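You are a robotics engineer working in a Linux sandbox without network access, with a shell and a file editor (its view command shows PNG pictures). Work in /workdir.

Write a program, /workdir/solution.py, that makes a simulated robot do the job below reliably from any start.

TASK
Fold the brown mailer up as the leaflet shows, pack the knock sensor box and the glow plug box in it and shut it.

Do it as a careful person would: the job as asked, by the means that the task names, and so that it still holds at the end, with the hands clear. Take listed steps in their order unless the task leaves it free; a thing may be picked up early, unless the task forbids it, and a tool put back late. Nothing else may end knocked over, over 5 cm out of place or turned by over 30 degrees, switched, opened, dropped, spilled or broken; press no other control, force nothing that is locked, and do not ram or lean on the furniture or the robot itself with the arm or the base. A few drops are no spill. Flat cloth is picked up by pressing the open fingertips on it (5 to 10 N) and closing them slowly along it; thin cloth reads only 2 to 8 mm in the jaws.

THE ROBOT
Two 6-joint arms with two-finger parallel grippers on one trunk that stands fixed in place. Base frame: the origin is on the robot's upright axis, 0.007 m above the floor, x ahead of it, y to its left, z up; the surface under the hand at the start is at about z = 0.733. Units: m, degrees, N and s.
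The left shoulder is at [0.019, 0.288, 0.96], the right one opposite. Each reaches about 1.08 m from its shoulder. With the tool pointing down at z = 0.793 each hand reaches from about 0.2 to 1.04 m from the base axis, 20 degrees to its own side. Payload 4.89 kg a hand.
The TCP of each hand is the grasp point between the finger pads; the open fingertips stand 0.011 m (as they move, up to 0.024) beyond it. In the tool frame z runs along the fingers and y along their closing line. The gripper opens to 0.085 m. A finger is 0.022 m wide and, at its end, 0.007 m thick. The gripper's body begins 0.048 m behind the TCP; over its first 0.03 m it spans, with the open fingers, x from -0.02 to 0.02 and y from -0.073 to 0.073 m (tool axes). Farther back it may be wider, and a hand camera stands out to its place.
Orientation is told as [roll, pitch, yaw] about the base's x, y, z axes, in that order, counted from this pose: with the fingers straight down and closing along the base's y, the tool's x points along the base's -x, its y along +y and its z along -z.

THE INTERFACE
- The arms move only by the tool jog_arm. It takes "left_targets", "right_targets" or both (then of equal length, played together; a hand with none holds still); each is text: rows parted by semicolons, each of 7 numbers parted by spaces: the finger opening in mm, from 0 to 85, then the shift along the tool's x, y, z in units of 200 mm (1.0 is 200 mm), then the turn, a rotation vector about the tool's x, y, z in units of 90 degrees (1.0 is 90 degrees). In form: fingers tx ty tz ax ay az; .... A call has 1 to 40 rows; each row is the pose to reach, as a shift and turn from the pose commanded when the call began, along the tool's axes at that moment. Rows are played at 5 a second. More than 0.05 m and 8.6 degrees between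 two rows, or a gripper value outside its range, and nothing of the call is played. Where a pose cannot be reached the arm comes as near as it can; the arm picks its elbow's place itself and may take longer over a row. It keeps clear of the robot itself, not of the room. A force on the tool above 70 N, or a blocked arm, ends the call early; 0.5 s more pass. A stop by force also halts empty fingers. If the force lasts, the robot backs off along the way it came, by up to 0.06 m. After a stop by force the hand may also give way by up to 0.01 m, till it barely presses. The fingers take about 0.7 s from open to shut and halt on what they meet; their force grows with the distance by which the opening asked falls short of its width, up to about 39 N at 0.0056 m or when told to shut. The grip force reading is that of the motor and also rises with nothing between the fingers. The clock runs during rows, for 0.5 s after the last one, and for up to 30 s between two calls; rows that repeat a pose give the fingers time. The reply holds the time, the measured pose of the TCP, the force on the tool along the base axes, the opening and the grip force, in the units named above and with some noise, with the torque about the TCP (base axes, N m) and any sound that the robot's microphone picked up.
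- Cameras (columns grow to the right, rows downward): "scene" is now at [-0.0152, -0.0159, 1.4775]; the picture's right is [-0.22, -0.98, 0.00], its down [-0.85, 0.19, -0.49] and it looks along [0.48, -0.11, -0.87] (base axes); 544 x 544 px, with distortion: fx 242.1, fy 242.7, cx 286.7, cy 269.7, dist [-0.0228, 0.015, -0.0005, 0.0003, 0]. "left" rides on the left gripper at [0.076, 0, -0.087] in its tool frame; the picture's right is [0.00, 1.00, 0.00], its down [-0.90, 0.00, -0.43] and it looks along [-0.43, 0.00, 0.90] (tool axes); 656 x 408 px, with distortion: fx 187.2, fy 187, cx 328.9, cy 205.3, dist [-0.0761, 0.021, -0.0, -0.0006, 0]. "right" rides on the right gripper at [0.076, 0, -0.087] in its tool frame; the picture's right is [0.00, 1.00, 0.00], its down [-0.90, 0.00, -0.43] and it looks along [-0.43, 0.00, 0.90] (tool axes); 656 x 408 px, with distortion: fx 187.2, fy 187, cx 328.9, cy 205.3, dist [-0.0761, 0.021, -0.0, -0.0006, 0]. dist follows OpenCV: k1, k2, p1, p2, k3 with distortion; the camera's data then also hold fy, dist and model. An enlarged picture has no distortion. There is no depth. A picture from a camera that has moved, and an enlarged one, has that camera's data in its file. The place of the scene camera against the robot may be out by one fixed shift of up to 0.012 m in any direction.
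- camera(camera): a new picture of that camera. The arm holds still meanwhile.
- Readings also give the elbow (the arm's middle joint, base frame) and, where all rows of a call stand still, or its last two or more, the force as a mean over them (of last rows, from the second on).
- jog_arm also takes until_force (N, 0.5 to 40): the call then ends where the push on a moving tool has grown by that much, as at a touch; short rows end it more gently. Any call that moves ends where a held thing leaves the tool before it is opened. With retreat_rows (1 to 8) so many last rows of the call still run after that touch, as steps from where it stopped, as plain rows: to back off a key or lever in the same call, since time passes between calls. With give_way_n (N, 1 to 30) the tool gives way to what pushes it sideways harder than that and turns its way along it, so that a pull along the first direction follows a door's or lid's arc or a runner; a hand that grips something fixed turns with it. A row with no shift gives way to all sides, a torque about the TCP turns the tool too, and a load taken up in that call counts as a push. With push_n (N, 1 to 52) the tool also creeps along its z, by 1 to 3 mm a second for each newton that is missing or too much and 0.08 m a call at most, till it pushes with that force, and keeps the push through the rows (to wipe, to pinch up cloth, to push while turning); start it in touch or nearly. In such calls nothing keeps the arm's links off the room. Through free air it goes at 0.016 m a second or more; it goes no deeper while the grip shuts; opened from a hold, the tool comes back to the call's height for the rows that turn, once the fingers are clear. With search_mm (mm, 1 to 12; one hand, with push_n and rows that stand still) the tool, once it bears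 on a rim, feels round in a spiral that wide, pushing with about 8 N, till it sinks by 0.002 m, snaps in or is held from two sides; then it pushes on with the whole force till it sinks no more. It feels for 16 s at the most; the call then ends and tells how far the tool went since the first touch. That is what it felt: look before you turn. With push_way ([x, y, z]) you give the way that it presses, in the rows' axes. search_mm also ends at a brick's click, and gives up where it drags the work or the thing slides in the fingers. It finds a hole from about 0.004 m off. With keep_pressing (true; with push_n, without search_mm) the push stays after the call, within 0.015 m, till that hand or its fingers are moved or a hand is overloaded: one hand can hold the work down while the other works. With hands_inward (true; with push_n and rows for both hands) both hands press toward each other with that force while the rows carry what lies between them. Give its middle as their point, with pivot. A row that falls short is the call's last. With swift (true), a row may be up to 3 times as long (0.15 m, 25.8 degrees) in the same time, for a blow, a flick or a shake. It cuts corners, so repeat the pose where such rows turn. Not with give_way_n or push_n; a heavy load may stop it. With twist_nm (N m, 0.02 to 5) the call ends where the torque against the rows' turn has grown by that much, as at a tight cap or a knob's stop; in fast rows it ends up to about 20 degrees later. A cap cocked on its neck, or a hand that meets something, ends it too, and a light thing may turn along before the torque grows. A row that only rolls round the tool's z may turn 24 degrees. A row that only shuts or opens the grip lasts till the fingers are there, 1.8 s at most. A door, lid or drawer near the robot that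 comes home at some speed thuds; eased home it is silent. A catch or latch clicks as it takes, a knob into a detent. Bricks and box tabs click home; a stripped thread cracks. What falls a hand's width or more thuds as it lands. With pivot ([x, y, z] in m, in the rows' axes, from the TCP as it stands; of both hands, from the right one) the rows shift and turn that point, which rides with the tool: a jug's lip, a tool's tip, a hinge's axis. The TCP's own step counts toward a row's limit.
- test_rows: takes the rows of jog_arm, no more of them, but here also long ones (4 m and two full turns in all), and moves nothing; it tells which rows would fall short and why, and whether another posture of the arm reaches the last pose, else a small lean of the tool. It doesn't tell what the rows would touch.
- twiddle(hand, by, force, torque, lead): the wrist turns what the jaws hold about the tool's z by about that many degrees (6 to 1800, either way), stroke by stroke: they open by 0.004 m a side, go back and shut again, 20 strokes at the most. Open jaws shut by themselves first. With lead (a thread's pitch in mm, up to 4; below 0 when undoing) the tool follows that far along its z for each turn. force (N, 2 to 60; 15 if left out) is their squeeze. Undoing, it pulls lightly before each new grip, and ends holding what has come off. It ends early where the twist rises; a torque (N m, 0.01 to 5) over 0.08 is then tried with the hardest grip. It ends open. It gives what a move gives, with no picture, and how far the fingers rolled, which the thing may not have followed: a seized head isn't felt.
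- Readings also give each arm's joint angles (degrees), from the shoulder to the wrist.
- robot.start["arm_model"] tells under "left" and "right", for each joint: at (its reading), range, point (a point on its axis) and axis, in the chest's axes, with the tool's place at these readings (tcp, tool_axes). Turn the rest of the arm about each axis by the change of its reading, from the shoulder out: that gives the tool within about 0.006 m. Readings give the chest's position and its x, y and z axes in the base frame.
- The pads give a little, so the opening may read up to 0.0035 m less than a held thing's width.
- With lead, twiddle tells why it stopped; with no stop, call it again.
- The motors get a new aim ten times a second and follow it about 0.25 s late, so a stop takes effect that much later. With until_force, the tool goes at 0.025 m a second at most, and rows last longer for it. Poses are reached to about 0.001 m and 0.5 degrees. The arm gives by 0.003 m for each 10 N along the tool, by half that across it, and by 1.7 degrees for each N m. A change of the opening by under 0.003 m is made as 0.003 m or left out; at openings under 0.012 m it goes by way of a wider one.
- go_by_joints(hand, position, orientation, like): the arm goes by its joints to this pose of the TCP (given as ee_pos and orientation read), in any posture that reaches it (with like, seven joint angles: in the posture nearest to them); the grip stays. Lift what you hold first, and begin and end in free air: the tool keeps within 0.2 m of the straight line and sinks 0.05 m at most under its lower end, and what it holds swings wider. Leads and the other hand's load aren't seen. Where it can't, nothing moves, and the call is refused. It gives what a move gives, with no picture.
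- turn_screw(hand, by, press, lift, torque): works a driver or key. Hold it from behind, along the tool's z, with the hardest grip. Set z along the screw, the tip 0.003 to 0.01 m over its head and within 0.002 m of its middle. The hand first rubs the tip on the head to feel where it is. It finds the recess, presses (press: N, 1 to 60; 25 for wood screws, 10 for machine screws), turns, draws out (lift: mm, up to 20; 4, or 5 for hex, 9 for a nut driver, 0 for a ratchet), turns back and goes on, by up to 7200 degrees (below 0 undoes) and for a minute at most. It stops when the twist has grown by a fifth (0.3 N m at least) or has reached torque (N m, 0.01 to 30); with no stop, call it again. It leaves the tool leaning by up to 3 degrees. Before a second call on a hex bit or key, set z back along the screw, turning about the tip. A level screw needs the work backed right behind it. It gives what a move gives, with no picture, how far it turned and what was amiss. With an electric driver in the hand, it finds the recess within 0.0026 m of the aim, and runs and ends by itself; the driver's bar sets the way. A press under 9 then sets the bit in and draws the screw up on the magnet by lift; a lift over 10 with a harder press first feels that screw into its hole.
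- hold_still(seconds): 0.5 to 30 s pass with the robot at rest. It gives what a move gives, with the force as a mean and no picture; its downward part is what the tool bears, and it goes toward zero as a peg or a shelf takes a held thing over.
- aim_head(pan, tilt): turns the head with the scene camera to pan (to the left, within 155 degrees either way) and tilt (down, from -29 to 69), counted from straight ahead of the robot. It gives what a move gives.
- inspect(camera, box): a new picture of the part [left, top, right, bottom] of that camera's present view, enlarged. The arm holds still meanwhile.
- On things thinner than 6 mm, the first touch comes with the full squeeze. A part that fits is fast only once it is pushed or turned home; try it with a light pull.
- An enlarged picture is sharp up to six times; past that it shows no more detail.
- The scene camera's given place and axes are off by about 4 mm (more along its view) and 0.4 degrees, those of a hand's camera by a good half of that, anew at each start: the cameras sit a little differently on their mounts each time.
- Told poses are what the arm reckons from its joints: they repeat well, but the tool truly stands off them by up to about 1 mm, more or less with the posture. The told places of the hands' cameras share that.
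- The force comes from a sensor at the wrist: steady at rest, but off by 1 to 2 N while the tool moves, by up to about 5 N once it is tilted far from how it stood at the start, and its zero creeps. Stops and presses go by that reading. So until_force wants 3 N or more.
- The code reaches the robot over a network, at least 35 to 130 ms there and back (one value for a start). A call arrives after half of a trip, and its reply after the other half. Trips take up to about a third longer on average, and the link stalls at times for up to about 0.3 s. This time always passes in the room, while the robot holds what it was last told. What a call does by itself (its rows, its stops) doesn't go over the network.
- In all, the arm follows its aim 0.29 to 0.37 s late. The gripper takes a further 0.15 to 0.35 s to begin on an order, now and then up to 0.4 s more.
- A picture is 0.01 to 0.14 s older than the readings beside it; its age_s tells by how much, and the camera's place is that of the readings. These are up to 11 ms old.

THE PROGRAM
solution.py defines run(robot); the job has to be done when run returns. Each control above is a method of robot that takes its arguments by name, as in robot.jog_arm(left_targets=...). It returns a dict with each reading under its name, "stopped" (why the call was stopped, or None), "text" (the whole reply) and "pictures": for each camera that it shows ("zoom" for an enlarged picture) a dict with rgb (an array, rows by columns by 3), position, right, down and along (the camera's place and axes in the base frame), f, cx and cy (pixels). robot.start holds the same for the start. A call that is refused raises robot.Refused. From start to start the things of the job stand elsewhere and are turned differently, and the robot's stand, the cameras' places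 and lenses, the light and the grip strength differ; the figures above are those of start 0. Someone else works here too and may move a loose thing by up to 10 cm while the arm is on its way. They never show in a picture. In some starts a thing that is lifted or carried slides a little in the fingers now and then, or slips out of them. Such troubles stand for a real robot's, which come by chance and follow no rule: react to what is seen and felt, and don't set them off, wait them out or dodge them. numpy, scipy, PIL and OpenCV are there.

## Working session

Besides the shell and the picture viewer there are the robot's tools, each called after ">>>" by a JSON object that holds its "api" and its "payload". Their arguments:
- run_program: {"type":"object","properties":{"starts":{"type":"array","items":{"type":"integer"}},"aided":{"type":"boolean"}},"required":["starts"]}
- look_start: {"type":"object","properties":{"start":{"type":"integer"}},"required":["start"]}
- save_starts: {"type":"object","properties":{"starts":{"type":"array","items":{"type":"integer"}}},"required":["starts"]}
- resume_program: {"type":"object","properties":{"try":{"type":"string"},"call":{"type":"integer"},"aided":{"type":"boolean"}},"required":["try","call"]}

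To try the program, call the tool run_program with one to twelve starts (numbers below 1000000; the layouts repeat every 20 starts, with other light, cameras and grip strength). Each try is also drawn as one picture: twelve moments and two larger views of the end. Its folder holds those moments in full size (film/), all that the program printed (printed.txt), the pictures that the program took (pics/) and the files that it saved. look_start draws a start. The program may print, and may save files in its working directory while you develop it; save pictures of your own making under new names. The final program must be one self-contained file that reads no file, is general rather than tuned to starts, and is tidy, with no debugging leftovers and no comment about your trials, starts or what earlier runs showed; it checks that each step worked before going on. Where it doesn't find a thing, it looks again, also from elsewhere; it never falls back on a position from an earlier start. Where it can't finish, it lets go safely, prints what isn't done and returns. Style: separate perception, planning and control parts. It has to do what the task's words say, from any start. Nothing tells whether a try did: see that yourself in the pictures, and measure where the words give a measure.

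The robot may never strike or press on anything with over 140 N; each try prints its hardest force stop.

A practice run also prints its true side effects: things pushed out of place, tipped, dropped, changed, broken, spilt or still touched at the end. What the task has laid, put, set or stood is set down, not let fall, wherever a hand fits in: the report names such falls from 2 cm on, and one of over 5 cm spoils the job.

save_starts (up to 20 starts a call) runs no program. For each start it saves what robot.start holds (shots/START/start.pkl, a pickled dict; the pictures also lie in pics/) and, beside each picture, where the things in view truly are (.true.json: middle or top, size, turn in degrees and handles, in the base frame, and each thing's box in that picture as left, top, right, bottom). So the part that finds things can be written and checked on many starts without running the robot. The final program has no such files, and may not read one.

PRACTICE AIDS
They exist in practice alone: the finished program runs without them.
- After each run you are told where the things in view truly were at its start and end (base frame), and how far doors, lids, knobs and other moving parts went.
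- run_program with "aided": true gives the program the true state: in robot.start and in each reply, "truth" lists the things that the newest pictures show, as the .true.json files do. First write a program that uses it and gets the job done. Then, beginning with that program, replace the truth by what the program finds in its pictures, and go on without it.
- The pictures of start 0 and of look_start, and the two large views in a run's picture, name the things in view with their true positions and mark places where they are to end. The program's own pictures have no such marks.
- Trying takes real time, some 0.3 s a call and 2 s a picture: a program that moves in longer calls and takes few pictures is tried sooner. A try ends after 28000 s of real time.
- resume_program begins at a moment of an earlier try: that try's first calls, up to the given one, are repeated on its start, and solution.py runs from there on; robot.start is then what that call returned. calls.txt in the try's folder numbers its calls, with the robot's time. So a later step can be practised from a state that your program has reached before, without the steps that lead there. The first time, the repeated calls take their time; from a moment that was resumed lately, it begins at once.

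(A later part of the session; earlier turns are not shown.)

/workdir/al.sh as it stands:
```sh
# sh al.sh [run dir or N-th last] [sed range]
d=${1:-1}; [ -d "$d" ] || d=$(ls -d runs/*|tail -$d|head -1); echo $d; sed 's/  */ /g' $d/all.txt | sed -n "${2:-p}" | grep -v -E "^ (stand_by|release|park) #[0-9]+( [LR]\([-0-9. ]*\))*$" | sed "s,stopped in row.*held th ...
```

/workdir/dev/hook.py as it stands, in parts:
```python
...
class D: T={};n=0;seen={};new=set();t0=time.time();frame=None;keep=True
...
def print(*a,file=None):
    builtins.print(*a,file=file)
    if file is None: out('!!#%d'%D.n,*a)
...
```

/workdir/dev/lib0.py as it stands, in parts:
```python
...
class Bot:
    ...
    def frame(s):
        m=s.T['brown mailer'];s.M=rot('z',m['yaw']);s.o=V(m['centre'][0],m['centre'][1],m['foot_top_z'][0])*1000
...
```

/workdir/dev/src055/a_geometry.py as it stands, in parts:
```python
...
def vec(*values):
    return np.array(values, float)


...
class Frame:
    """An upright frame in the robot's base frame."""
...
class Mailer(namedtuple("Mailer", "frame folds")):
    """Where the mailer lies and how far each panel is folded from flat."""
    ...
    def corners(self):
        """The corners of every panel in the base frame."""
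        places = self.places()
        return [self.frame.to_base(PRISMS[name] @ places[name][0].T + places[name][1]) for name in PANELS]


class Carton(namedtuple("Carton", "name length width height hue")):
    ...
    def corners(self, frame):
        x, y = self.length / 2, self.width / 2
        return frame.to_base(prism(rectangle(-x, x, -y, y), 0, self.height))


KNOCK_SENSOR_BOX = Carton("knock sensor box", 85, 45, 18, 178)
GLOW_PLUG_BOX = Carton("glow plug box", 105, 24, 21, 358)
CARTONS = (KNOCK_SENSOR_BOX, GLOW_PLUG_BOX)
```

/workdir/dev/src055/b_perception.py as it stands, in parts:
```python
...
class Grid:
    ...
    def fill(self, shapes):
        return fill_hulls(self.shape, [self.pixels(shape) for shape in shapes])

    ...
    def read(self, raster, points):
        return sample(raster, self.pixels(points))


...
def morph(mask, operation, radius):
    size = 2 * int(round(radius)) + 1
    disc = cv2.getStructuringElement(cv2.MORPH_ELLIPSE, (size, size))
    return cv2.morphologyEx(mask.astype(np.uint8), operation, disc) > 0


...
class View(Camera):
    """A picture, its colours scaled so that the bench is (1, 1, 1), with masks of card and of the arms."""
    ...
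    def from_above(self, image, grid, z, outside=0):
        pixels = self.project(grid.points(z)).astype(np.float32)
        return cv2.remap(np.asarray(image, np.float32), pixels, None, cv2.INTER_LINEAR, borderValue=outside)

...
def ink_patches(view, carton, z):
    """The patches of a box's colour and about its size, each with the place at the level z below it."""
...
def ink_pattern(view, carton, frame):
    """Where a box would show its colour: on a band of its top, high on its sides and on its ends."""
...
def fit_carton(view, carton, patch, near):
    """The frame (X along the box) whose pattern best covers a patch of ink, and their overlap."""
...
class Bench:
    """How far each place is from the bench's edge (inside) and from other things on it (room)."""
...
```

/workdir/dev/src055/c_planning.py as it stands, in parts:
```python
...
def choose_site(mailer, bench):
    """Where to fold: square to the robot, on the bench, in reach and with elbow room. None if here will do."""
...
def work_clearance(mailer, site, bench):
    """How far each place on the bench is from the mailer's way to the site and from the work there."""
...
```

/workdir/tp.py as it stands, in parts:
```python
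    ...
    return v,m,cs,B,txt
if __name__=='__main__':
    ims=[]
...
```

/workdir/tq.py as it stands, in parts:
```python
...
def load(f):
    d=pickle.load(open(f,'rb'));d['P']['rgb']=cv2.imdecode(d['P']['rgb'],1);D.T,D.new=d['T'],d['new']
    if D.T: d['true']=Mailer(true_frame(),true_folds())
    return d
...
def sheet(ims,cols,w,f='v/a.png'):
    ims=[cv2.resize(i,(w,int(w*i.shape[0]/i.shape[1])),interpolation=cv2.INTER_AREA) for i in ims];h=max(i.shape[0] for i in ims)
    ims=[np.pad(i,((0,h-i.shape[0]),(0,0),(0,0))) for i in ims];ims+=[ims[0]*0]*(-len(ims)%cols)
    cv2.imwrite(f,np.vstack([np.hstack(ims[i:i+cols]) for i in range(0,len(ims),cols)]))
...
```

```bash
cd /workdir && cat src/b_perception.py
```

```text
# =============================================================================================
# Perception
# =============================================================================================

class Grid:
    """A level raster in the base frame; rows grow with x, columns with y."""

    def __init__(self, centre, half, cell):
        self.corner, self.cell = vec(*centre[:2]) - half, cell
        self.shape = tuple(int(2 * h / cell) + 1 for h in np.broadcast_to(half, 2))

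    def points(self, z):
        places = self.corner + self.cell * np.indices(self.shape).transpose(1, 2, 0)
        return np.dstack([places, np.full(self.shape, z)])

    def pixels(self, points):
        return ((np.asarray(points)[..., :2] - self.corner) / self.cell)[..., ::-1]

    def fill(self, shapes):
        return fill_hulls(self.shape, [self.pixels(shape) for shape in shapes])

    def distance_to(self, mask):
        return ndimage.distance_transform_edt(~mask) * self.cell if mask.any() else np.full(self.shape, 1e3)

    def signed_distance_to(self, mask):
        return self.distance_to(mask) - self.distance_to(~mask)

    def read(self, raster, points):
        return sample(raster, self.pixels(points))


def sample(image, pixels):
    return ndimage.map_coordinates(image, [pixels[..., 1], pixels[..., 0]], output=float, order=1, mode="nearest")


def fill_hulls(shape, pixel_sets):
    mask = np.zeros(shape, np.uint8)
    for pixels in pixel_sets:
        cv2.fillConvexPoly(mask, cv2.convexHull(np.round(pixels * 16).astype(np.int32)), 1, shift=4)
    return mask > 0


def morph(mask, operation, radius):
    size = 2 * int(round(radius)) + 1
    disc = cv2.getStructuringElement(cv2.MORPH_ELLIPSE, (size, size))
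    return cv2.morphologyEx(mask.astype(np.uint8), operation, disc) > 0


def patches(mask, least):
    """The connected parts of a mask that have at least so many pixels, the largest first."""
    labels, count = ndimage.label(mask, np.ones((3, 3)))
    sizes = np.bincount(labels.ravel(), minlength=count + 1)[1:]
    return [labels == i + 1 for i in np.argsort(-sizes) if sizes[i] >= least]


def contrast(colour):
    """The largest step in any colour channel around each pixel."""
    return cv2.morphologyEx(colour, cv2.MORPH_GRADIENT, np.ones((3, 3))).max(2)


def arm_spheres(joints, axes, hand):
    """Rows of x, y, z and radius that cover an arm and its gripper."""
    def on_tool(*point):
        return hand.tcp + hand.axes @ point

    upper_end = joints[3] + axes[1] * ((joints[1] - joints[3]) @ axes[1])
    chain = [joints[0], joints[1], upper_end, *joints[3:], on_tool(0, 0, -110)]
    rods = list(zip(chain, chain[1:], (85, 75, 85, 65, 66, 62, 52)))
    rods += [(on_tool(-40, 0, -100), on_tool(82, 0, -100), 32), (on_tool(0, -52, -60), on_tool(0, 52, -60), 25)]
    for s in (-1, 1):
        root = on_tool(0, s * (hand.gap / 2 + 14), tip_length(hand.gap) - 48)
        rods += [(on_tool(0, s * 45, -55), root, 22), (root, hand.tip((0, s * (hand.gap / 2 + 8))), 14)]
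    return np.array([(*point, radius) for start, end, radius in rods
                     for point in np.linspace(start, end, int(3 * np.linalg.norm(end - start) / radius) + 2)])


class Camera:
    """The camera of a picture, standing off its given place by offset."""

    def __init__(self, picture, offset=0):
        self.position = 1000 * vec(*picture["position"]) + offset
        self.axes = np.array([picture[name] for name in ("right", "down", "along")], float)
        self.focal = vec(picture["f"], picture.get("fy", picture["f"]))
        self.centre = vec(picture["cx"], picture["cy"])
        self.k1, self.k2 = picture.get("dist", (0, 0))[:2]
        self.shape = picture["rgb"].shape[:2]

    def project(self, points):
        local = (points - self.position) @ self.axes.T
        flat = local[..., :2] / np.maximum(local[..., 2:], 10)
        square = np.minimum((flat ** 2).sum(-1, keepdims=True), 4)
        return self.centre + self.focal * flat * (1 + self.k1 * square + self.k2 * square ** 2)

    def pixel_size(self, point):
        return (point - self.position) @ self.axes[2] / self.focal[0]

    def window(self, points):
        """The box of the picture's own proportions that holds these points."""
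        pixels, size = self.project(points), vec(*self.shape[::-1])
        half = size * np.clip((np.ptp(pixels, axis=0) / size).max(), 0.17, 0.98) / 2
        middle = np.clip((pixels.min(0) + pixels.max(0)) / 2, half, size - half)
        return [int(v) for v in (*(middle - half), *(middle + half))]

    def shadow(self, points, z):
        """Where the sight lines through these points meet the level z."""
        rays = points - self.position
        return self.position + rays * (z - self.position[2]) / rays[..., 2:]

    def ground(self, pixel, z):
        return self.shadow(self.position + vec(*(pixel - self.centre) / self.focal, 1) @ self.axes, z)


class View(Camera):
    """A picture, its colours scaled so that the bench is (1, 1, 1), with masks of card and of the arms."""

    def __init__(self, picture, spheres, offset=0):
        super().__init__(picture, offset)
        self.hidden = self.cover(spheres)
        colour = cv2.GaussianBlur(np.asarray(picture["rgb"], np.float32), (0, 0), 0.8)
        self.colour = colour / self.bench_colour(colour[~self.hidden][::7])
        red, green, blue = cv2.split(self.colour)
        tan = ((red - blue) / np.sqrt(red + blue + 0.05) > 0.14) & (green - blue > 0.25 * (red - blue))
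        self.card = ndimage.binary_fill_holes(morph(morph(tan, cv2.MORPH_OPEN, 1), cv2.MORPH_CLOSE, 1))

    def cover(self, spheres):
        mask = np.zeros(self.shape, np.uint8)
        for centre, radius, pixel in zip(spheres[:, :3], spheres[:, 3], self.project(spheres[:, :3])):
            ray = centre - self.position
            slant = ray @ self.axes[2] / np.linalg.norm(ray)
            if slant > 0.4 and np.linalg.norm(ray) > 2 * radius:
                size = radius / self.pixel_size(centre) / np.sqrt(slant)
                cv2.circle(mask, tuple(int(v) for v in pixel), int(size) + 1, 1, -1)
        if mask.mean() > 0.97:
            raise Trouble("the arms hide the view")
        return mask > 0

    @staticmethod
    def bench_colour(pixels):
        pale = pixels[pixels.min(1) >= np.percentile(pixels.min(1), 85)]
        shade = pixels / np.median(pale, axis=0)
        return np.median(pixels[(shade.min(1) > 0.7) & (np.ptp(shade, axis=1) < 0.08)], axis=0)

    def from_above(self, image, grid, z, outside=0):
        pixels = self.project(grid.points(z)).astype(np.float32)
        return cv2.remap(np.asarray(image, np.float32), pixels, None, cv2.INTER_LINEAR, borderValue=outside)

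    def silhouette(self, mailer):
        return fill_hulls(self.shape, [self.project(corners) for corners in mailer.corners()])


def edge_weights(spacing=4):
    """The matrix that turns the panels' corners into points along all their edges."""
    total, first, rows = sum(map(len, PRISMS.values())), 0, []
    for corners in PRISMS.values():
        count = len(corners) // 2
        for start in range(2 * count):
            end = start - start % count + (start + 1) % count
            steps = int(np.linalg.norm(corners[end] - corners[start]) / spacing) + 1
            for share in (np.arange(steps) + 0.5) / steps:
                rows.append(np.zeros(total))
                rows[-1][[first + start, first + end]] = 1 - share, share
        first += 2 * count
    return np.array(rows)


EDGE_WEIGHTS = edge_weights()


def outline_weights(view, mailer):
    """The rows of EDGE_WEIGHTS that lie on the mailer's outline and in plain view."""
    corners = mailer.corners()
    pixels = view.project(EDGE_WEIGHTS @ np.vstack(corners))
    solid = morph(view.silhouette(mailer), cv2.MORPH_CLOSE, 4 / view.pixel_size(mailer.frame.origin))
    keep = ((sample(morph(solid, cv2.MORPH_ERODE, 2), pixels) < 0.5) & (sample(view.hidden, pixels) == 0)
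            & ((pixels > 3) & (pixels < vec(*view.shape[::-1]) - 4)).all(1))
    for panel in corners:
        sides = ConvexHull(view.project(panel), qhull_options="QJ").equations
        keep &= (pixels @ sides[:, :2].T + sides[:, 2]).max(1) > -0.3
    return EDGE_WEIGHTS[keep]


def agreement(view, mailer):
    """Card pixels that the mailer would cover, less the other pixels that it would cover."""
    covered = view.silhouette(mailer) & ~view.hidden
    return 2 * np.count_nonzero(covered & view.card) - np.count_nonzero(covered)


def scan_folds(view, mailer, other_folds, margin=120):
    """The mailer as given, or folded toward the other folds if that suits the view better by so many mm2."""
    shapes = [mailer.folded({name: (1 - share) * mailer.folds.get(name, 0) + share * angle
                             for name, angle in other_folds.items()}) for share in np.linspace(0, 1, 9)]
    scores = view.pixel_size(mailer.frame.origin) ** 2 * np.array([agreement(view, shape) for shape in shapes])
    return shapes[np.flatnonzero(scores >= scores.max() - margin)[0]]


def search_mailer(view, mailer, turns):
    """The mailer, shifted anywhere in the view and turned by one of these angles, where it suits best."""
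    origin = mailer.frame.origin
    scene, stamp = Grid(origin, 720, 4), Grid(origin, 360, 4)
    evidence = view.from_above(np.where(view.hidden, 0, 2 * view.card - 1), scene, origin[2])
    found = []
    for turn in turns:
        turned = mailer._replace(frame=Frame(origin, mailer.frame.yaw + turn))
        inside = stamp.fill([view.shadow(corners, origin[2]) for corners in turned.corners()])
        template = 2 * inside.astype(np.float32) - morph(inside, cv2.MORPH_DILATE, 3)
        _, score, _, (column, row) = cv2.minMaxLoc(cv2.matchTemplate(evidence, template, cv2.TM_CCORR))
        shift = scene.corner + scene.cell * vec(row, column) - stamp.corner
        found.append((score, Frame(origin + (*shift, 0), turned.frame.yaw)))
    return mailer._replace(frame=max(found, key=lambda entry: entry[0])[1])


def fit_mailer(view, mailer, loose=None, free_height=False):
    """Fits the mailer's outline to the card in a view.

    loose gives the spread of the folds that may be off. Returns the mailer and the share of
    its outline that lies on an edge of the card.
    """
    loose = loose or {}
    distance = view.pixel_size(mailer.frame.origin) * np.where(
        view.card, 0.5 - ndimage.distance_transform_edt(view.card),
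        ndimage.distance_transform_edt(~view.card) - 0.5).astype(np.float32)
    spread = vec(15, 15, 25 if free_height else 0, 6, *loose.values())

    def changed(change):
        change = change * spread
        folds = {name: mailer.folds.get(name, 0) + by for name, by in zip(loose, change[4:])}
        return Mailer(Frame(mailer.frame.origin + change[:3], mailer.frame.yaw + change[3]), {**mailer.folds, **folds})

    def misses(change, weights):
        return sample(distance, view.project(weights @ np.vstack(changed(change).corners())))

    def residuals(change, weights, tolerance):
        miss = misses(change, weights)
        return np.r_[np.sign(miss) * np.sqrt(np.log1p((miss / tolerance) ** 2)), 1.5 * change]

    best = np.zeros(len(spread))
    for tolerance in (8, 4, 2, 1.5, 1.5):
        weights = outline_weights(view, changed(best))
        if len(weights) < 40:
            return mailer, 0.0
        best = least_squares(residuals, best, args=(weights, tolerance), max_nfev=12, ftol=1e-4).x
    return changed(best), float(np.mean(abs(misses(best, weights)) < 2.5))


def ink_patches(view, carton, z):
    """The patches of a box's colour and about its size, each with the place at the level z below it."""
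    hue, saturation, value = cv2.split(cv2.cvtColor(view.colour, cv2.COLOR_RGB2HSV))
    ink = (abs(wrap(hue - carton.hue)) < 18) & (saturation > 0.3) & (saturation * value > 0.08)
    pixel_size = view.pixel_size(view.ground(vec(*view.shape[::-1]) / 2, z))
    for group in patches(morph(ink, cv2.MORPH_CLOSE, 0.3 * carton.width / pixel_size), 15):
        patch = morph(ink & group, cv2.MORPH_CLOSE, 0.5 + 0.08 * carton.width / pixel_size)
        near = view.ground(np.argwhere(patch).mean(0)[::-1], z + 0.8 * carton.height) - 0.8 * carton.height * EZ
        area = patch.sum() * view.pixel_size(near) ** 2 / (carton.length * carton.width)
        if 0.08 < area < 1.6 and 150 < near[0] < 1050 and abs(near[1]) < 650:
            yield patch, near


def ink_pattern(view, carton, frame):
    """Where a box would show its colour: on a band of its top, high on its sides and on its ends."""
    x, y, z = carton.length / 2, carton.width / 2, carton.height
    faces = [prism(rectangle(-x, x, -0.1 * y, y), z, z)]
    eye = frame.to_local(view.position)
    for s in (-1, 1):
        if s * eye[0] > x:
            faces.append(prism([(s * x, -y), (s * x, y)], 0, z))
        if s * eye[1] > y:
            faces.append(prism([(-x, s * y), (x, s * y)], 0.45 * z, z))
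    return fill_hulls(view.shape, [view.project(frame.to_base(face)) for face in faces])


def fit_carton(view, carton, patch, near):
    """The frame (X along the box) whose pattern best covers a patch of ink, and their overlap."""
    def placed(change):
        return Frame(near + (*change[:2], 0), change[2])

    def misfit(change):
        pattern = ink_pattern(view, carton, placed(change))
        return -np.count_nonzero(pattern & patch) / np.count_nonzero(pattern | patch)

    def lettering(change):
        x, y, z = 0.45 * carton.length, carton.width / 2, carton.height
        white_band = placed(change).to_base(prism(rectangle(-x, x, -0.85 * y, -0.35 * y), z, z))
        return np.mean(contrast(view.colour)[fill_hulls(view.shape, [view.project(white_band)])] > 0.1)

    turn = min(range(0, 180, 10), key=lambda yaw: misfit((0, 0, yaw)) + misfit((0, 0, yaw + 180)))
    fits = [minimize(misfit, start, method="Nelder-Mead", options={
        "initial_simplex": start + 6 * np.eye(4, 3), "xatol": 0.2, "fatol": 0.003})
        for start in (vec(0, 0, turn), vec(0, 0, turn + 180))]
    best = min(fits, key=lambda fit: fit.fun - 0.3 * lettering(fit.x))
    return placed(best.x), -best.fun


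def locate_carton(view, carton, z):
    """The frame of a box that lies in plain view at the level z, or None."""
    fits = [fit_carton(view, carton, patch, near) for patch, near in ink_patches(view, carton, z)]
    frame, overlap = max(fits, key=lambda entry: entry[1], default=(None, 0))
    return frame if overlap > 0.58 else None


class Bench:
    """How far each place is from the bench's edge (inside) and from other things on it (room)."""

    def __init__(self, view, mailer, cartons):
        z = mailer.frame.origin[2]
        grid = self.grid = Grid((620, 0), (460, 600), 3)
        colour = view.from_above(view.colour, grid, z)
        even = view.from_above(contrast(cv2.blur(view.colour, (3, 3))), grid, z) < 0.07
        bare = morph(even & (colour.min(2) > 0.68) & (np.ptp(colour, axis=2) < 0.1), cv2.MORPH_OPEN, 2)
        own = [carton.corners(frame) for carton, frame in cartons.items()] + mailer.corners()
        from_own = grid.distance_to(grid.fill([view.shadow(corners, z) for corners in own]))
        top = [patch for patch in patches(bare, 150) if np.count_nonzero(patch & (from_own < 18)) > 40]
        if not top:
            raise Trouble("the bench top is not in view")
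        top = np.any(top, axis=0)
        self.inside = grid.signed_distance_to(~fill_hulls(grid.shape, [np.argwhere(top)[:, ::-1]])) + 3
        taken = np.zeros(grid.shape, bool)
        for thing in patches(morph(~top & (from_own > 16) & (self.inside > 24), cv2.MORPH_OPEN, 1), 80):
            taken |= thing & (from_own[thing].max() > 45)
        self.room = grid.signed_distance_to(np.logical_or.accumulate(taken, axis=0)) + 6


class Eyes:
    """Takes pictures and finds the mailer and the boxes in them."""

    WORK_AREA = rectangle(220, 1000, -520, 450)

    def __init__(self, arms):
        self.arms, self.offset = arms, np.zeros(3)
        self.wide = arms.call("camera", camera="scene")["pictures"]["scene"]

    def turn_head(self, pan, tilt):
        self.arms.call("aim_head", pan=pan, tilt=tilt)
        self.wide = self.arms.call("camera", camera="scene")["pictures"]["scene"]

    def zoom(self, points, margin=0):
        """An enlarged view from the head of these points and a margin around them."""
        around = np.vstack([points + (x, y, 0) for x, y in rectangle(-margin, margin, -margin, margin)])
        reply = self.arms.call("inspect", camera="scene", box=Camera(self.wide, self.offset).window(around))
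        return View(reply["pictures"]["zoom"], self.arms.spheres(), self.offset)

    def overview(self, z):
        return self.zoom(prism(self.WORK_AREA, z, z))

    def from_hand(self, hand):
        reply = self.arms.call("inspect", camera=hand, box=[80, 0, 576, 308])
        return View(reply["pictures"]["zoom"], self.arms.spheres())

    def find_blank(self, z):
        """The flat blank, wherever it lies at about the level z."""
        for head in (None, (0, 55), (25, 50), (-25, 50)):
            if head:
                self.turn_head(*head)
            guess = search_mailer(self.overview(z), Mailer(Frame((550, 0, z), 0), {}), range(-270, 90, 4))
            mailer, share = fit_mailer(self.zoom(np.vstack(guess.corners()), 35), guess, free_height=True)
            if share > 0.7:
                return mailer
        raise Trouble("the blank is not to be seen")

    def follow(self, mailer, other_folds):
        """The mailer near where it was, or else anywhere; it may be folded toward the other folds instead."""
        loose = {name: 5 for name in mailer.folds} | {name: 15 for name in other_folds}
        found = []
        for search in (False, True):
            if search:
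                mailer = search_mailer(self.overview(mailer.frame.origin[2]), mailer, range(-60, 61, 4))
            view = self.zoom(np.vstack(mailer.corners() + mailer.folded(other_folds).corners()), 40)
            placed, _ = fit_mailer(view, scan_folds(view, mailer, other_folds))
            found.append(fit_mailer(view, scan_folds(view, mailer._replace(frame=placed.frame), other_folds), loose))
            if found[-1][1] > 0.75:
                break
        mailer, share = max(found, key=lambda entry: entry[1])
        if share < 0.5:
            raise Trouble("the mailer does not look as it should")
        return mailer

    def find_carton(self, carton, near):
        """The frame of a box anywhere on the bench, sought from this place outward, or None."""
        places = [place for _, place in ink_patches(self.overview(near[2]), carton, near[2])]
        for place in sorted(places, key=lambda place: np.linalg.norm(place - near))[:3]:
            frame = locate_carton(self.zoom(place[None], 100), carton, near[2])
            if frame:
                return frame
        return None
```

```bash
cd /workdir && cat tq.py | head -50; ls runs/055_start71/pics | head -12; ls -d runs/*start11 runs/*start31 runs/*start51 2>/dev/null
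```

```text
import pickle,glob,time,sys
exec(''.join(open(f).read() for f in sorted(glob.glob('src/[a-z]_*.py')))+open('dev/hook.py').read())
def load(f):
    d=pickle.load(open(f,'rb'));d['P']['rgb']=cv2.imdecode(d['P']['rgb'],1);D.T,D.new=d['T'],d['new']
    if D.T: d['true']=Mailer(true_frame(),true_folds())
    return d
def draw(v,P,m=None,extra=()):
    im=P['rgb'].copy();im[v.hidden]=im[v.hidden]//2+np.array([0,0,100],'u1')
    im[v.card&~morph(v.card,cv2.MORPH_ERODE,1)]=(255,0,0)
    pts=list(extra)
    if m is not None: pts+=list(outline_weights(v,m)@np.vstack(m.corners()))
    for p in (v.project(np.array(pts)) if pts else []): cv2.circle(im,(int(round(p[0])),int(round(p[1]))),1,(0,160,0),-1)
    return im[...,::-1]
def sheet(ims,cols,w,f='v/a.png'):
    ims=[cv2.resize(i,(w,int(w*i.shape[0]/i.shape[1])),interpolation=cv2.INTER_AREA) for i in ims];h=max(i.shape[0] for i in ims)
    ims=[np.pad(i,((0,h-i.shape[0]),(0,0),(0,0))) for i in ims];ims+=[ims[0]*0]*(-len(ims)%cols)
    cv2.imwrite(f,np.vstack([np.hstack(ims[i:i+cols]) for i in range(0,len(ims),cols)]))
def err(f,t): return '(%.1f %.1f %.1f %.1f)'%(*(f.origin-t.origin),wrap(f.yaw-t.yaw))
000_left.json
000_left.png
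000_right.json
000_right.png
000_scene.json
000_scene.png
001_scene.json
001_scene.png
003_zoom.json
003_zoom.png
004_zoom.json
004_zoom.png
runs/047_start31
runs/049_start31
```

```bash
cd /workdir && cat > tb.py <<'EOF'
from tq import *
def setup(run):
    import re
    L=open(run+'/all.txt').read().split('> lay the blank square')[1]
    n=[int(x) for x in re.findall(r'carton #(\d+) head',L)][1]+1
    d=load('%s/p%03d.pkl'%(run,n))
    sf=sorted(glob.glob(run+'/state*'))[2]
    st=pickle.loads(zlib.decompress(base64.b64decode(open(sf).read())))
    v=View(d['P'],d['sph'],st['off']);m=Mailer(Frame(*st['m'][:2]),{})
    cs={c:Frame((*(1000*vec(*D.T[c.name]['centre'][:2])),m.frame.origin[2]),D.T[c.name]['yaw']) for c in CARTONS}
    return d,v,m,cs,Bench(v,m,cs)
def top(d,v,m,cs,b,site,extra=()):
    g=b.grid;z=m.frame.origin[2]
    im=v.from_above(d['P']['rgb'],g,z).astype('u1').copy()
    edge=lambda k:k&~morph(k,cv2.MORPH_ERODE,1)
    im[edge(b.inside>0)]=(0,0,255);im[edge(b.room<0)]=(255,0,0);im[edge(b.room<80)]=(255,150,150)
    cl=work_clearance(m,site,b);im[edge(cl<=0)]=(0,160,0)
    for c,f in extra: im[edge(g.fill([c.corners(f)]))]=(255,0,255)
    return im[::-1,::-1,::-1]
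if __name__=='__main__':
    ims=[]
    for run in sys.argv[1:]:
        d,v,m,cs,b=setup(run);site=choose_site(m,b) or m.frame;print(run,site.origin,site.yaw)
        ims.append(top(d,v,m,cs,b,site))
    sheet(ims,2,700)
EOF
python3 tb.py runs/055_start71 runs/049_start31
```

```text
runs/055_start71 [ 360.  -160.   747.8] -90Traceback (most recent call last):
  File "/workdir/tb.py", line 23, in <module>
    d,v,m,cs,b=setup(run);site=choose_site(m,b) or m.frame;print(run,site.origin,site.yaw)
               ~~~~~^^^^^
  File "/workdir/tb.py", line 5, in setup
    n=[int(x) for x in re.findall(r'carton #(\d+) head',L)][1]+1
      ~~~~~~~~~~~~~~~~~~~~~~~~~~~~~~~~~~~~~~~~~~~~~~~~~~~~~^^^
IndexError: list index out of range
```

View /workdir/v/a.png

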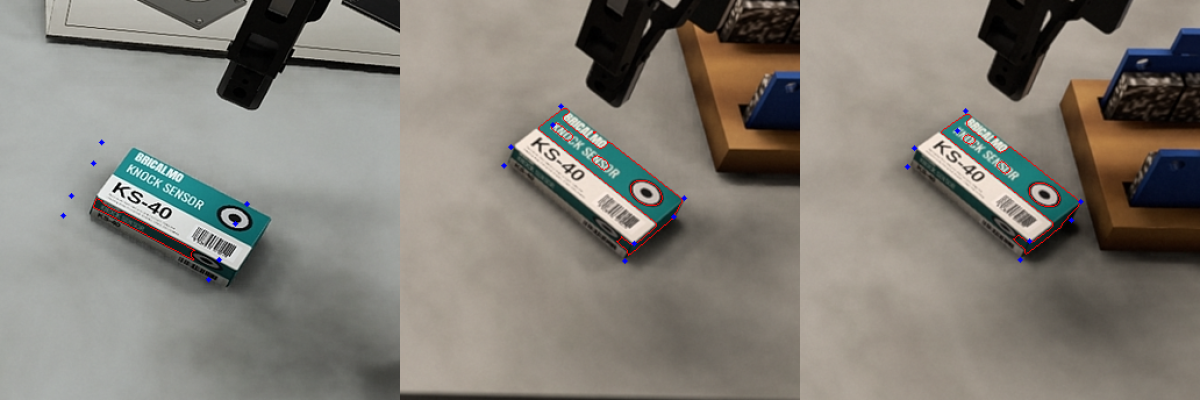

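```bash
cd /workdir && python3 tb.py runs/055_start71 runs/055_start78; grep -E "x=" runs/049_start31/all.txt | head -5 | cut -c1-150
```

```text
runs/055_start71 [ 360.  -160.   747.8] -90
runs/055_start78 [410.    0.  744.8] -90
  park #2 x=409 y=-62 yaw=-123
  slide #30 L(-187 -6 3.4) R(192 16 3.6) x=378 y=-87 yaw=-100
  slide #43 L(-189 9 3.4) R(188 12 3.8)F(-0 1 2) x=371 y=-93 yaw=-95
  slide #56 L(-189 6 3.1)F(-3 6 10) R(189 11 3.2)F(-1 -5 14) x=367 y=-100 yaw=-91
  fold_back #125 L(-107 48 163.9) x=369
```

View /workdir/v/a.png

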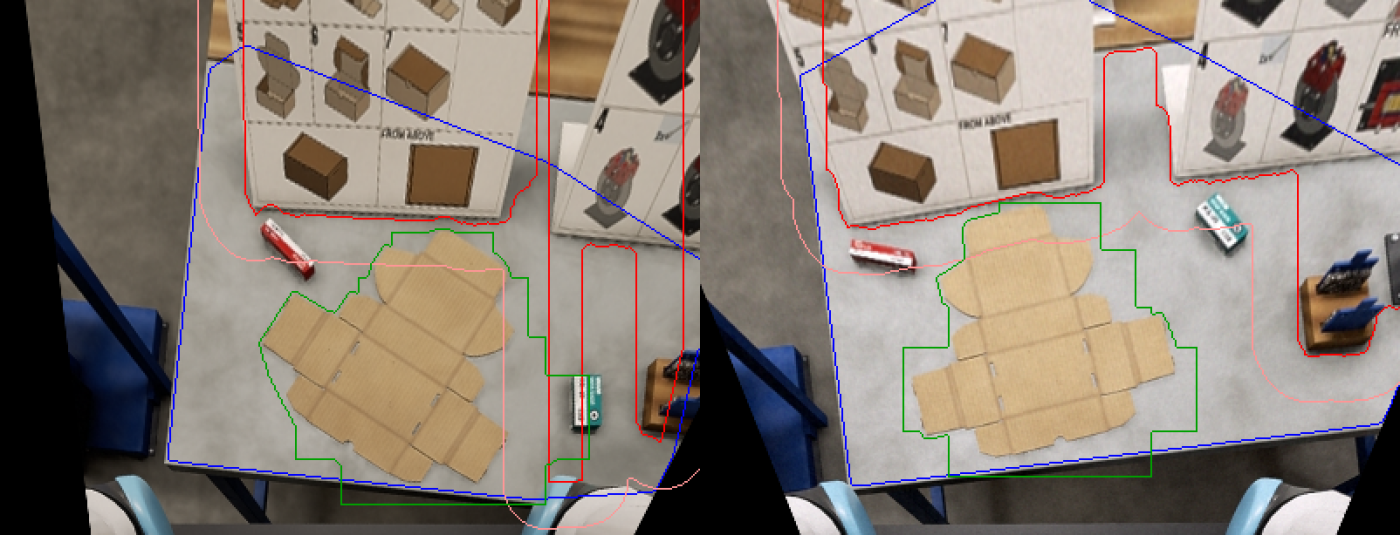

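```bash
cd /workdir && for s in 72 73 79; do echo == $s; grep -B12 -A14 '!!.*Trying' runs/055_start$s/all.txt | cut -c1-170; done; grep -E "touch #|lift_edge" runs/055_start73/all.txt | cut -c1-120
```

```text
== 72
  look #17 q0.97 (0.3 -0.2 -1.5|-0.2)
#11 find bench's height t29  q0.97 (0.3 -0.2 -1.5|-0.2)
> lay the blank square
  park #18
  carton #20 head ([-0.6, 0.4], 0)
  carton #22 head ([1.9, -0.8], 0)
  stand_by #24 L(-49 256 189.7) R(10 -260 189.0)
  pick #25 R(86 -173 118.4)
  carton #26 hand ([-2.5, 2.2], 0)
  pick #27 R(87 -177 28.8)
   >> #28 ['stopped in row 4 (right hand): the force on the tool changed by as much as was asked; the commanded ']
  pick #28 R(87 -177 16.7)F(-0 1 2)
!!#28 Trying to lay the blank square: a finger came down on the knock sensor box.
  let_go #29 R(87 -177 91.9)
  stand_by #30 R(10 -261 187.9)
  look #31 q0.96 (0.3 -0.1 -1.5|-0.2)
  carton #33 head ([-0.7, 0.1], 0)
  carton #35 head ([1.2, -1.0], 0)
  slide #36 L(-93 192 112.2) R(119 -78 112.3)
  look #37 q0.96 (0.4 -0.2 -1.5|-0.2)
  press #38 L(-93 192 10.4) R(119 -78 10.6)
  press #39 L(-93 192 2.6)F(-0 -1 13) R(119 -78 2.4)F(0 2 11)
  look #40 q0.92 (0.4 -0.2 -1.5|-0.2)
  slide #42 L(-88 197 2.7)F(-4 -2 12) R(106 -86 2.6)F(6 3 14) x=451 y=-92 yaw=-62
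  slide #43 L(-88 196 23.0) R(107 -86 21.5)
  stand_by #44 L(-239 102 188.9) R(222 -138 188.3)
  look #45 q0.99 (0.3 0.5 -1.5|-0.2)
== 73
> pack the knock sensor box
  release #226 L(-68 -2 118.7) R(260 -22 189.1)
  release #227 L(-257 -18 188.8)
  look #228 q0.94 (0.7 0.7 -0.7|-0.1) fw 98/89
  carton #230 head ([0.0, 0.8], 0)
  pick #231 R(233 130 118.8)
  carton #232 hand None
  carton #233 head ([-0.2, 0.7], 0)
  pick #234 R(232 130 29.8)
  pick #235 R(232 131 10.1)
  pick #236 R(232 131 4.2)g42.1
  pick #237 R(232 131 0.8)g15.1
!!#237 Trying to pack the knock sensor box: the knock sensor box is not between the fingers.
  let_go #238 R(233 130 72.4)g40.0
  stand_by #239 R(261 -21 189.4)
  look #240 q0.93 (0.5 0.5 -0.7|-0.0) fw 97/89
  look #241 q0.93 (0.5 0.6 -0.7|0.0) fw 97/89
  carton #243 head ([0.2, 1.4], 0)
  pick #244 R(292 204 119.0)
  carton #245 hand None
  carton #246 head ([1.3, 1.5], 0)
  pick #247 R(293 201 28.7)
  pick #248 R(293 202 8.3)
  pick #249 R(293 202 2.6)g44.6
  carry #250 R(293 202 32.3)g44.6
  carry #251 R(225 205 42.3)g44.6
  carry #252 R(225 15 42.8)g44.6
== 79
  look #283 q0.93 (0.9 1.1 0.3|0.4) fw 101/90
#261 pack knock sensor box t545  q0.93 (0.9 1.1 0.3|0.4) fw 101/90
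> pack the glow plug box
  look #284 q0.93 (0.8 1.2 0.3|0.4) fw 100/90
  carton #286 head ([1.9, -0.7], 1)
  pick #287 L(-315 103 122.8)g48.8
  carton #288 hand None
  carton #289 head ([0.5, -1.0], 1)
  pick #290 L(-313 106 33.3)g48.8
  pick #291 L(-313 106 14.7)g48.8F(-0 0 2)
  pick #292 L(-314 106 10.5)g20.7
  pick #293
!!#293 Trying to pack the glow plug box: the glow plug box is not between the fingers.
  let_go #294 L(-314 105 82.6)g42.8
  stand_by #295 L(-260 -21 190.9)
  look #296 q0.93 (0.8 1.0 0.3|0.4) fw 100/90
  look #297 q0.93 (0.8 1.2 0.3|0.4) fw 100/90
  carton #299 head ([0.0, -1.8], 0)
  pick #300 L(-295 49 123.3)g49.2
  carton #301 hand None
  carton #302 head ([0.7, -1.1], 1)
  pick #303 L(-295 48 33.5)g49.2
  pick #304 L(-294 48 13.5)g49.2
  pick #305 L(-294 48 10.5)g21.2
  pick #306
  carry #307 L(-295 48 38.4)g20.7
  carry #308 L(-224 49 42.9)g20.7
  lift_edge #42 R(-12 -118 10.3)
  touch #43 R(-12 -117 2.3)F(1 -1 6)
  lift_edge #44 R(-12 -135 10.6)
  touch #45 R(-13 -130 0.7)F(-1 -7 2)
  touch #46 R(-13 -130 -0.5)F(1 -1 6)
  lift_edge #47 R(-12 -97 75.8) fw=43
  lift_edge #64 R(-27 286 10.8)
  touch #65 R(-28 285 2.3)F(1 -1 6)
  lift_edge #66 R(-29 302 10.0)
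  touch #67 R(-29 297 -0.0)F(0 8 1)
  touch #68 R(-29 297 -0.4)F(1 -1 11)
  lift_edge #69 R(-29 271 70.0) t=6
  lift_edge #72 R(-29 285 9.7)
  touch #73 R(-29 285 2.5)F(0 1 7) t=0
  lift_edge #74 R(-28 302 9.9) t=5
  touch #75 R(-29 297 0.3)F(-1 5 0)
  touch #76 R(-29 297 -0.2)F(1 -1 8)
  lift_edge #77 L(-29 -13 3.5)F(1 -7 47) R(-29 270 70.7) t=42
  lift_edge #159 L(-218 1 9.7)
  touch #160 L(-218 1 2.2)F(-0 -1 5)
  lift_edge #161 L(-236 1 9.9)
  touch #162 L(-230 2 0.2)F(-7 0 -0)
  touch #163 L(-230 2 -0.4)F(-2 -1 8)
  lift_edge #164 L(-207 1 76.4) liw=36
  lift_edge #196 R(220 -1 9.7)
  touch #197 R(220 -2 2.4)F(0 -3 7)
  lift_edge #198 R(238 -0 9.6)
  touch #199 R(231 0 -0.3)
  touch #200 R(231 0 -0.3)F(0 -0 9)
  lift_edge #201 R(207 -0 77.6) riw=35
```

```bash
cd /workdir && grep -h "carton.*hand" runs/055_*/all.txt runs/052_*/all.txt | awk '{print ($4=="None")?"None":"ok"}' | sort | uniq -c; grep -h "carton.*head" runs/055_*/all.txt runs/052_*/all.txt | awk '{print ($4=="None")?"None":"ok"}' | sort | uniq -c; cat > /tmp/t1.py <<'EOF'
import sys;sys.path.insert(0,'.')
from tq import *
ims=[]
for f,c in (('runs/055_start73/p232.pkl',KNOCK_SENSOR_BOX),('runs/055_start79/p288.pkl',GLOW_PLUG_BOX),('runs/055_start72/p026.pkl',KNOCK_SENSOR_BOX),('runs/055_start71/p026.pkl',KNOCK_SENSOR_BOX)):
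    d=load(f);v=View(d['P'],d['sph']);z=d['true'].frame.origin[2]
    im=d['P']['rgb'].copy()
    for p,near in ink_patches(v,c,z):
        fr,o=fit_carton(v,c,p,near);print(f,near,o,p.sum())
        im[p&~morph(p,cv2.MORPH_ERODE,1)]=(255,255,0);q=ink_pattern(v,c,fr);im[q&~morph(q,cv2.MORPH_ERODE,1)]=(0,0,255)
    ims.append(im[...,::-1])
sheet(ims,2,650)
EOF
python3 /tmp/t1.py
```

```text
     34 None
     13 ok
     11 None
    222 ok
runs/055_start73/p232.pkl [ 686.2 -363.4  744. ] 0.13596692696371154 296
runs/055_start79/p288.pkl [552.7 238.5 730. ] 0.16756756756756758 294
runs/055_start79/p288.pkl [636.9 215.4 730. ] 0.14776883686905634 202
runs/055_start72/p026.pkl [ 567.1 -310.6  735. ] 0.5727025979061652 1477
runs/055_start71/p026.pkl [ 343.9 -412.8  748. ] 0.15101351351351353 447
```

View /workdir/v/a.png

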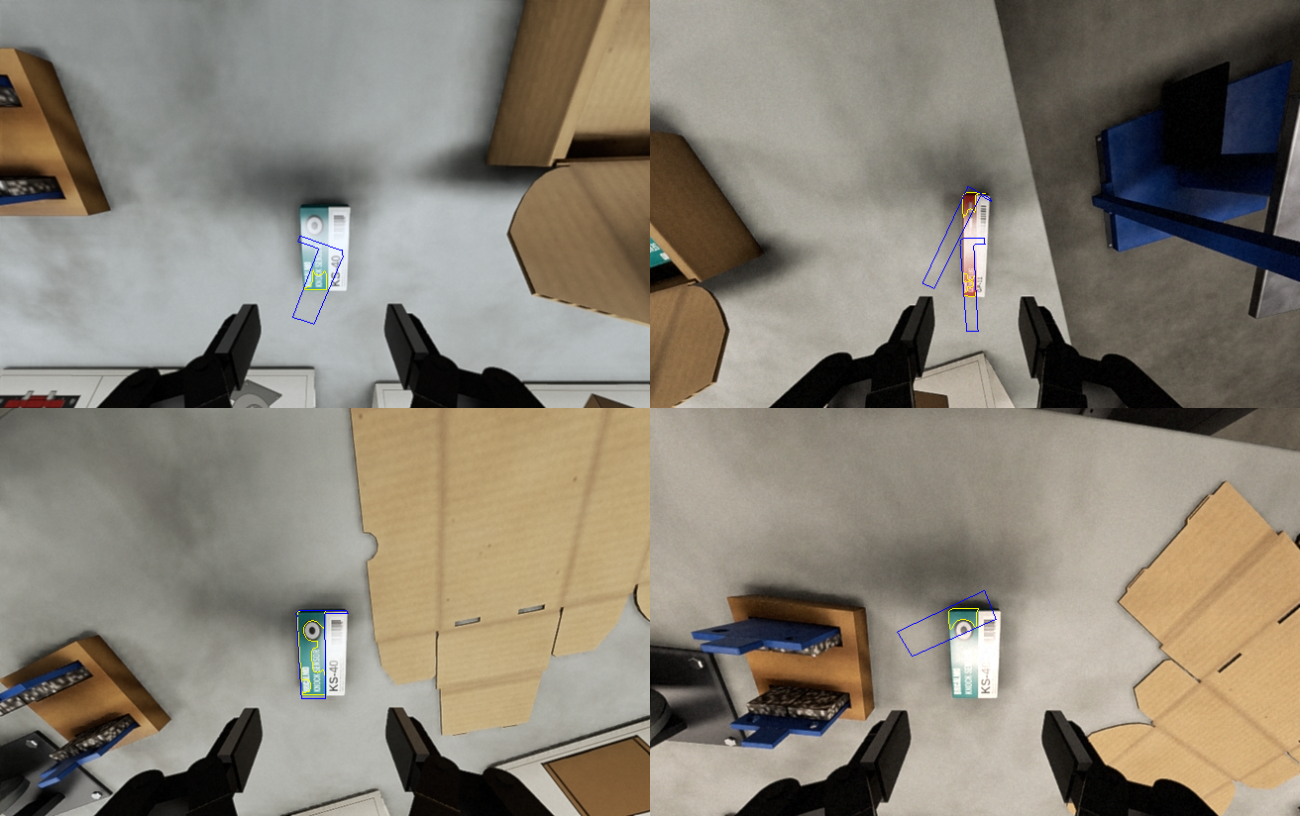

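```bash
cd /workdir && grep -B3 -A3 "head None" runs/055_*/all.txt runs/052_*/all.txt | cut -c1-130 | head -70
```

```text
runs/055_start79/all.txt-  stand_by #32 L(-263 -19 191.4) R(255 -40 190.9)
runs/055_start79/all.txt-  look #33 q0.95 (0.4 0.2 0.3|0.3)
runs/055_start79/all.txt-  carton #35 head ([-0.4, -1.8], 1)
runs/055_start79/all.txt:  carton #37 head None
runs/055_start79/all.txt:  carton #38 head None
runs/055_start79/all.txt-  find_carton #39
runs/055_start79/all.txt-  carton #41 head ([1.2, -0.8], 1)
runs/055_start79/all.txt-  slide #42 L(-188 10 115.5) R(190 12 114.5)
--
runs/055_start79/all.txt-  stand_by #50 L(-260 -22 192.1) R(259 -23 191.0)
runs/055_start79/all.txt-  look #51 q0.95 (0.4 0.4 0.3|0.3)
runs/055_start79/all.txt-  carton #53 head ([-2.0, -2.1], 1)
runs/055_start79/all.txt:  carton #55 head None
runs/055_start79/all.txt:  carton #56 head None
runs/055_start79/all.txt-  find_carton #57
runs/055_start79/all.txt-  carton #59 head ([1.3, -0.8], 1)
runs/055_start79/all.txt-  stand_by #60 L(-259 -20 191.4) R(261 -20 191.0)
--
runs/055_start79/all.txt-#104 fold back wall up t220 =96,-42,48,-45,-45 q0.96 (0.9 1.2 0.3|0.2)
runs/055_start79/all.txt-> make room for the sides
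runs/055_start79/all.txt-  carton #125 head ([-2.2, -1.8], 1)
runs/055_start79/all.txt:  carton #127 head None
runs/055_start79/all.txt:  carton #128 head None
runs/055_start79/all.txt-  find_carton #129
runs/055_start79/all.txt-  carton #131 head ([1.2, -0.8], 1)
runs/055_start79/all.txt-  slide #132 L(-188 11 114.4) R(190 13 113.4)
--
runs/052_start59/all.txt-  stand_by #31 L(-263 -19 189.6) R(255 -49 190.0)
runs/052_start59/all.txt-  look #32 q0.99 (0.7 0.2 -0.7|-0.0)
runs/052_start59/all.txt-  carton #34 head ([-0.9, 0.0], 0)
runs/052_start59/all.txt:  carton #36 head None
runs/052_start59/all.txt:  carton #37 head None
runs/052_start59/all.txt-  find_carton #38
runs/052_start59/all.txt-  carton #40 head ([0.8, 1.5], 1)
runs/052_start59/all.txt-  stand_by #41 L(-260 -4 189.9) R(260 -35 190.0)
--
runs/052_start59/all.txt-#86 fold back wall up t213 =96,-40,38,-45,-45 q0.99 (0.5 -0.1 -0.7|0.1)
runs/052_start59/all.txt-> make room for the sides
runs/052_start59/all.txt-  carton #107 head ([-1.1, 0.1], 0)
runs/052_start59/all.txt:  carton #109 head None
runs/052_start59/all.txt:  carton #110 head None
runs/052_start59/all.txt:  carton #111 head None
runs/052_start59/all.txt-  find_carton #112
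runs/052_start59/all.txt-  carton #114 head ([0.7, 1.5], 1)
runs/052_start59/all.txt-  slide #115 L(-188 11 113.5) R(190 11 112.9)
```

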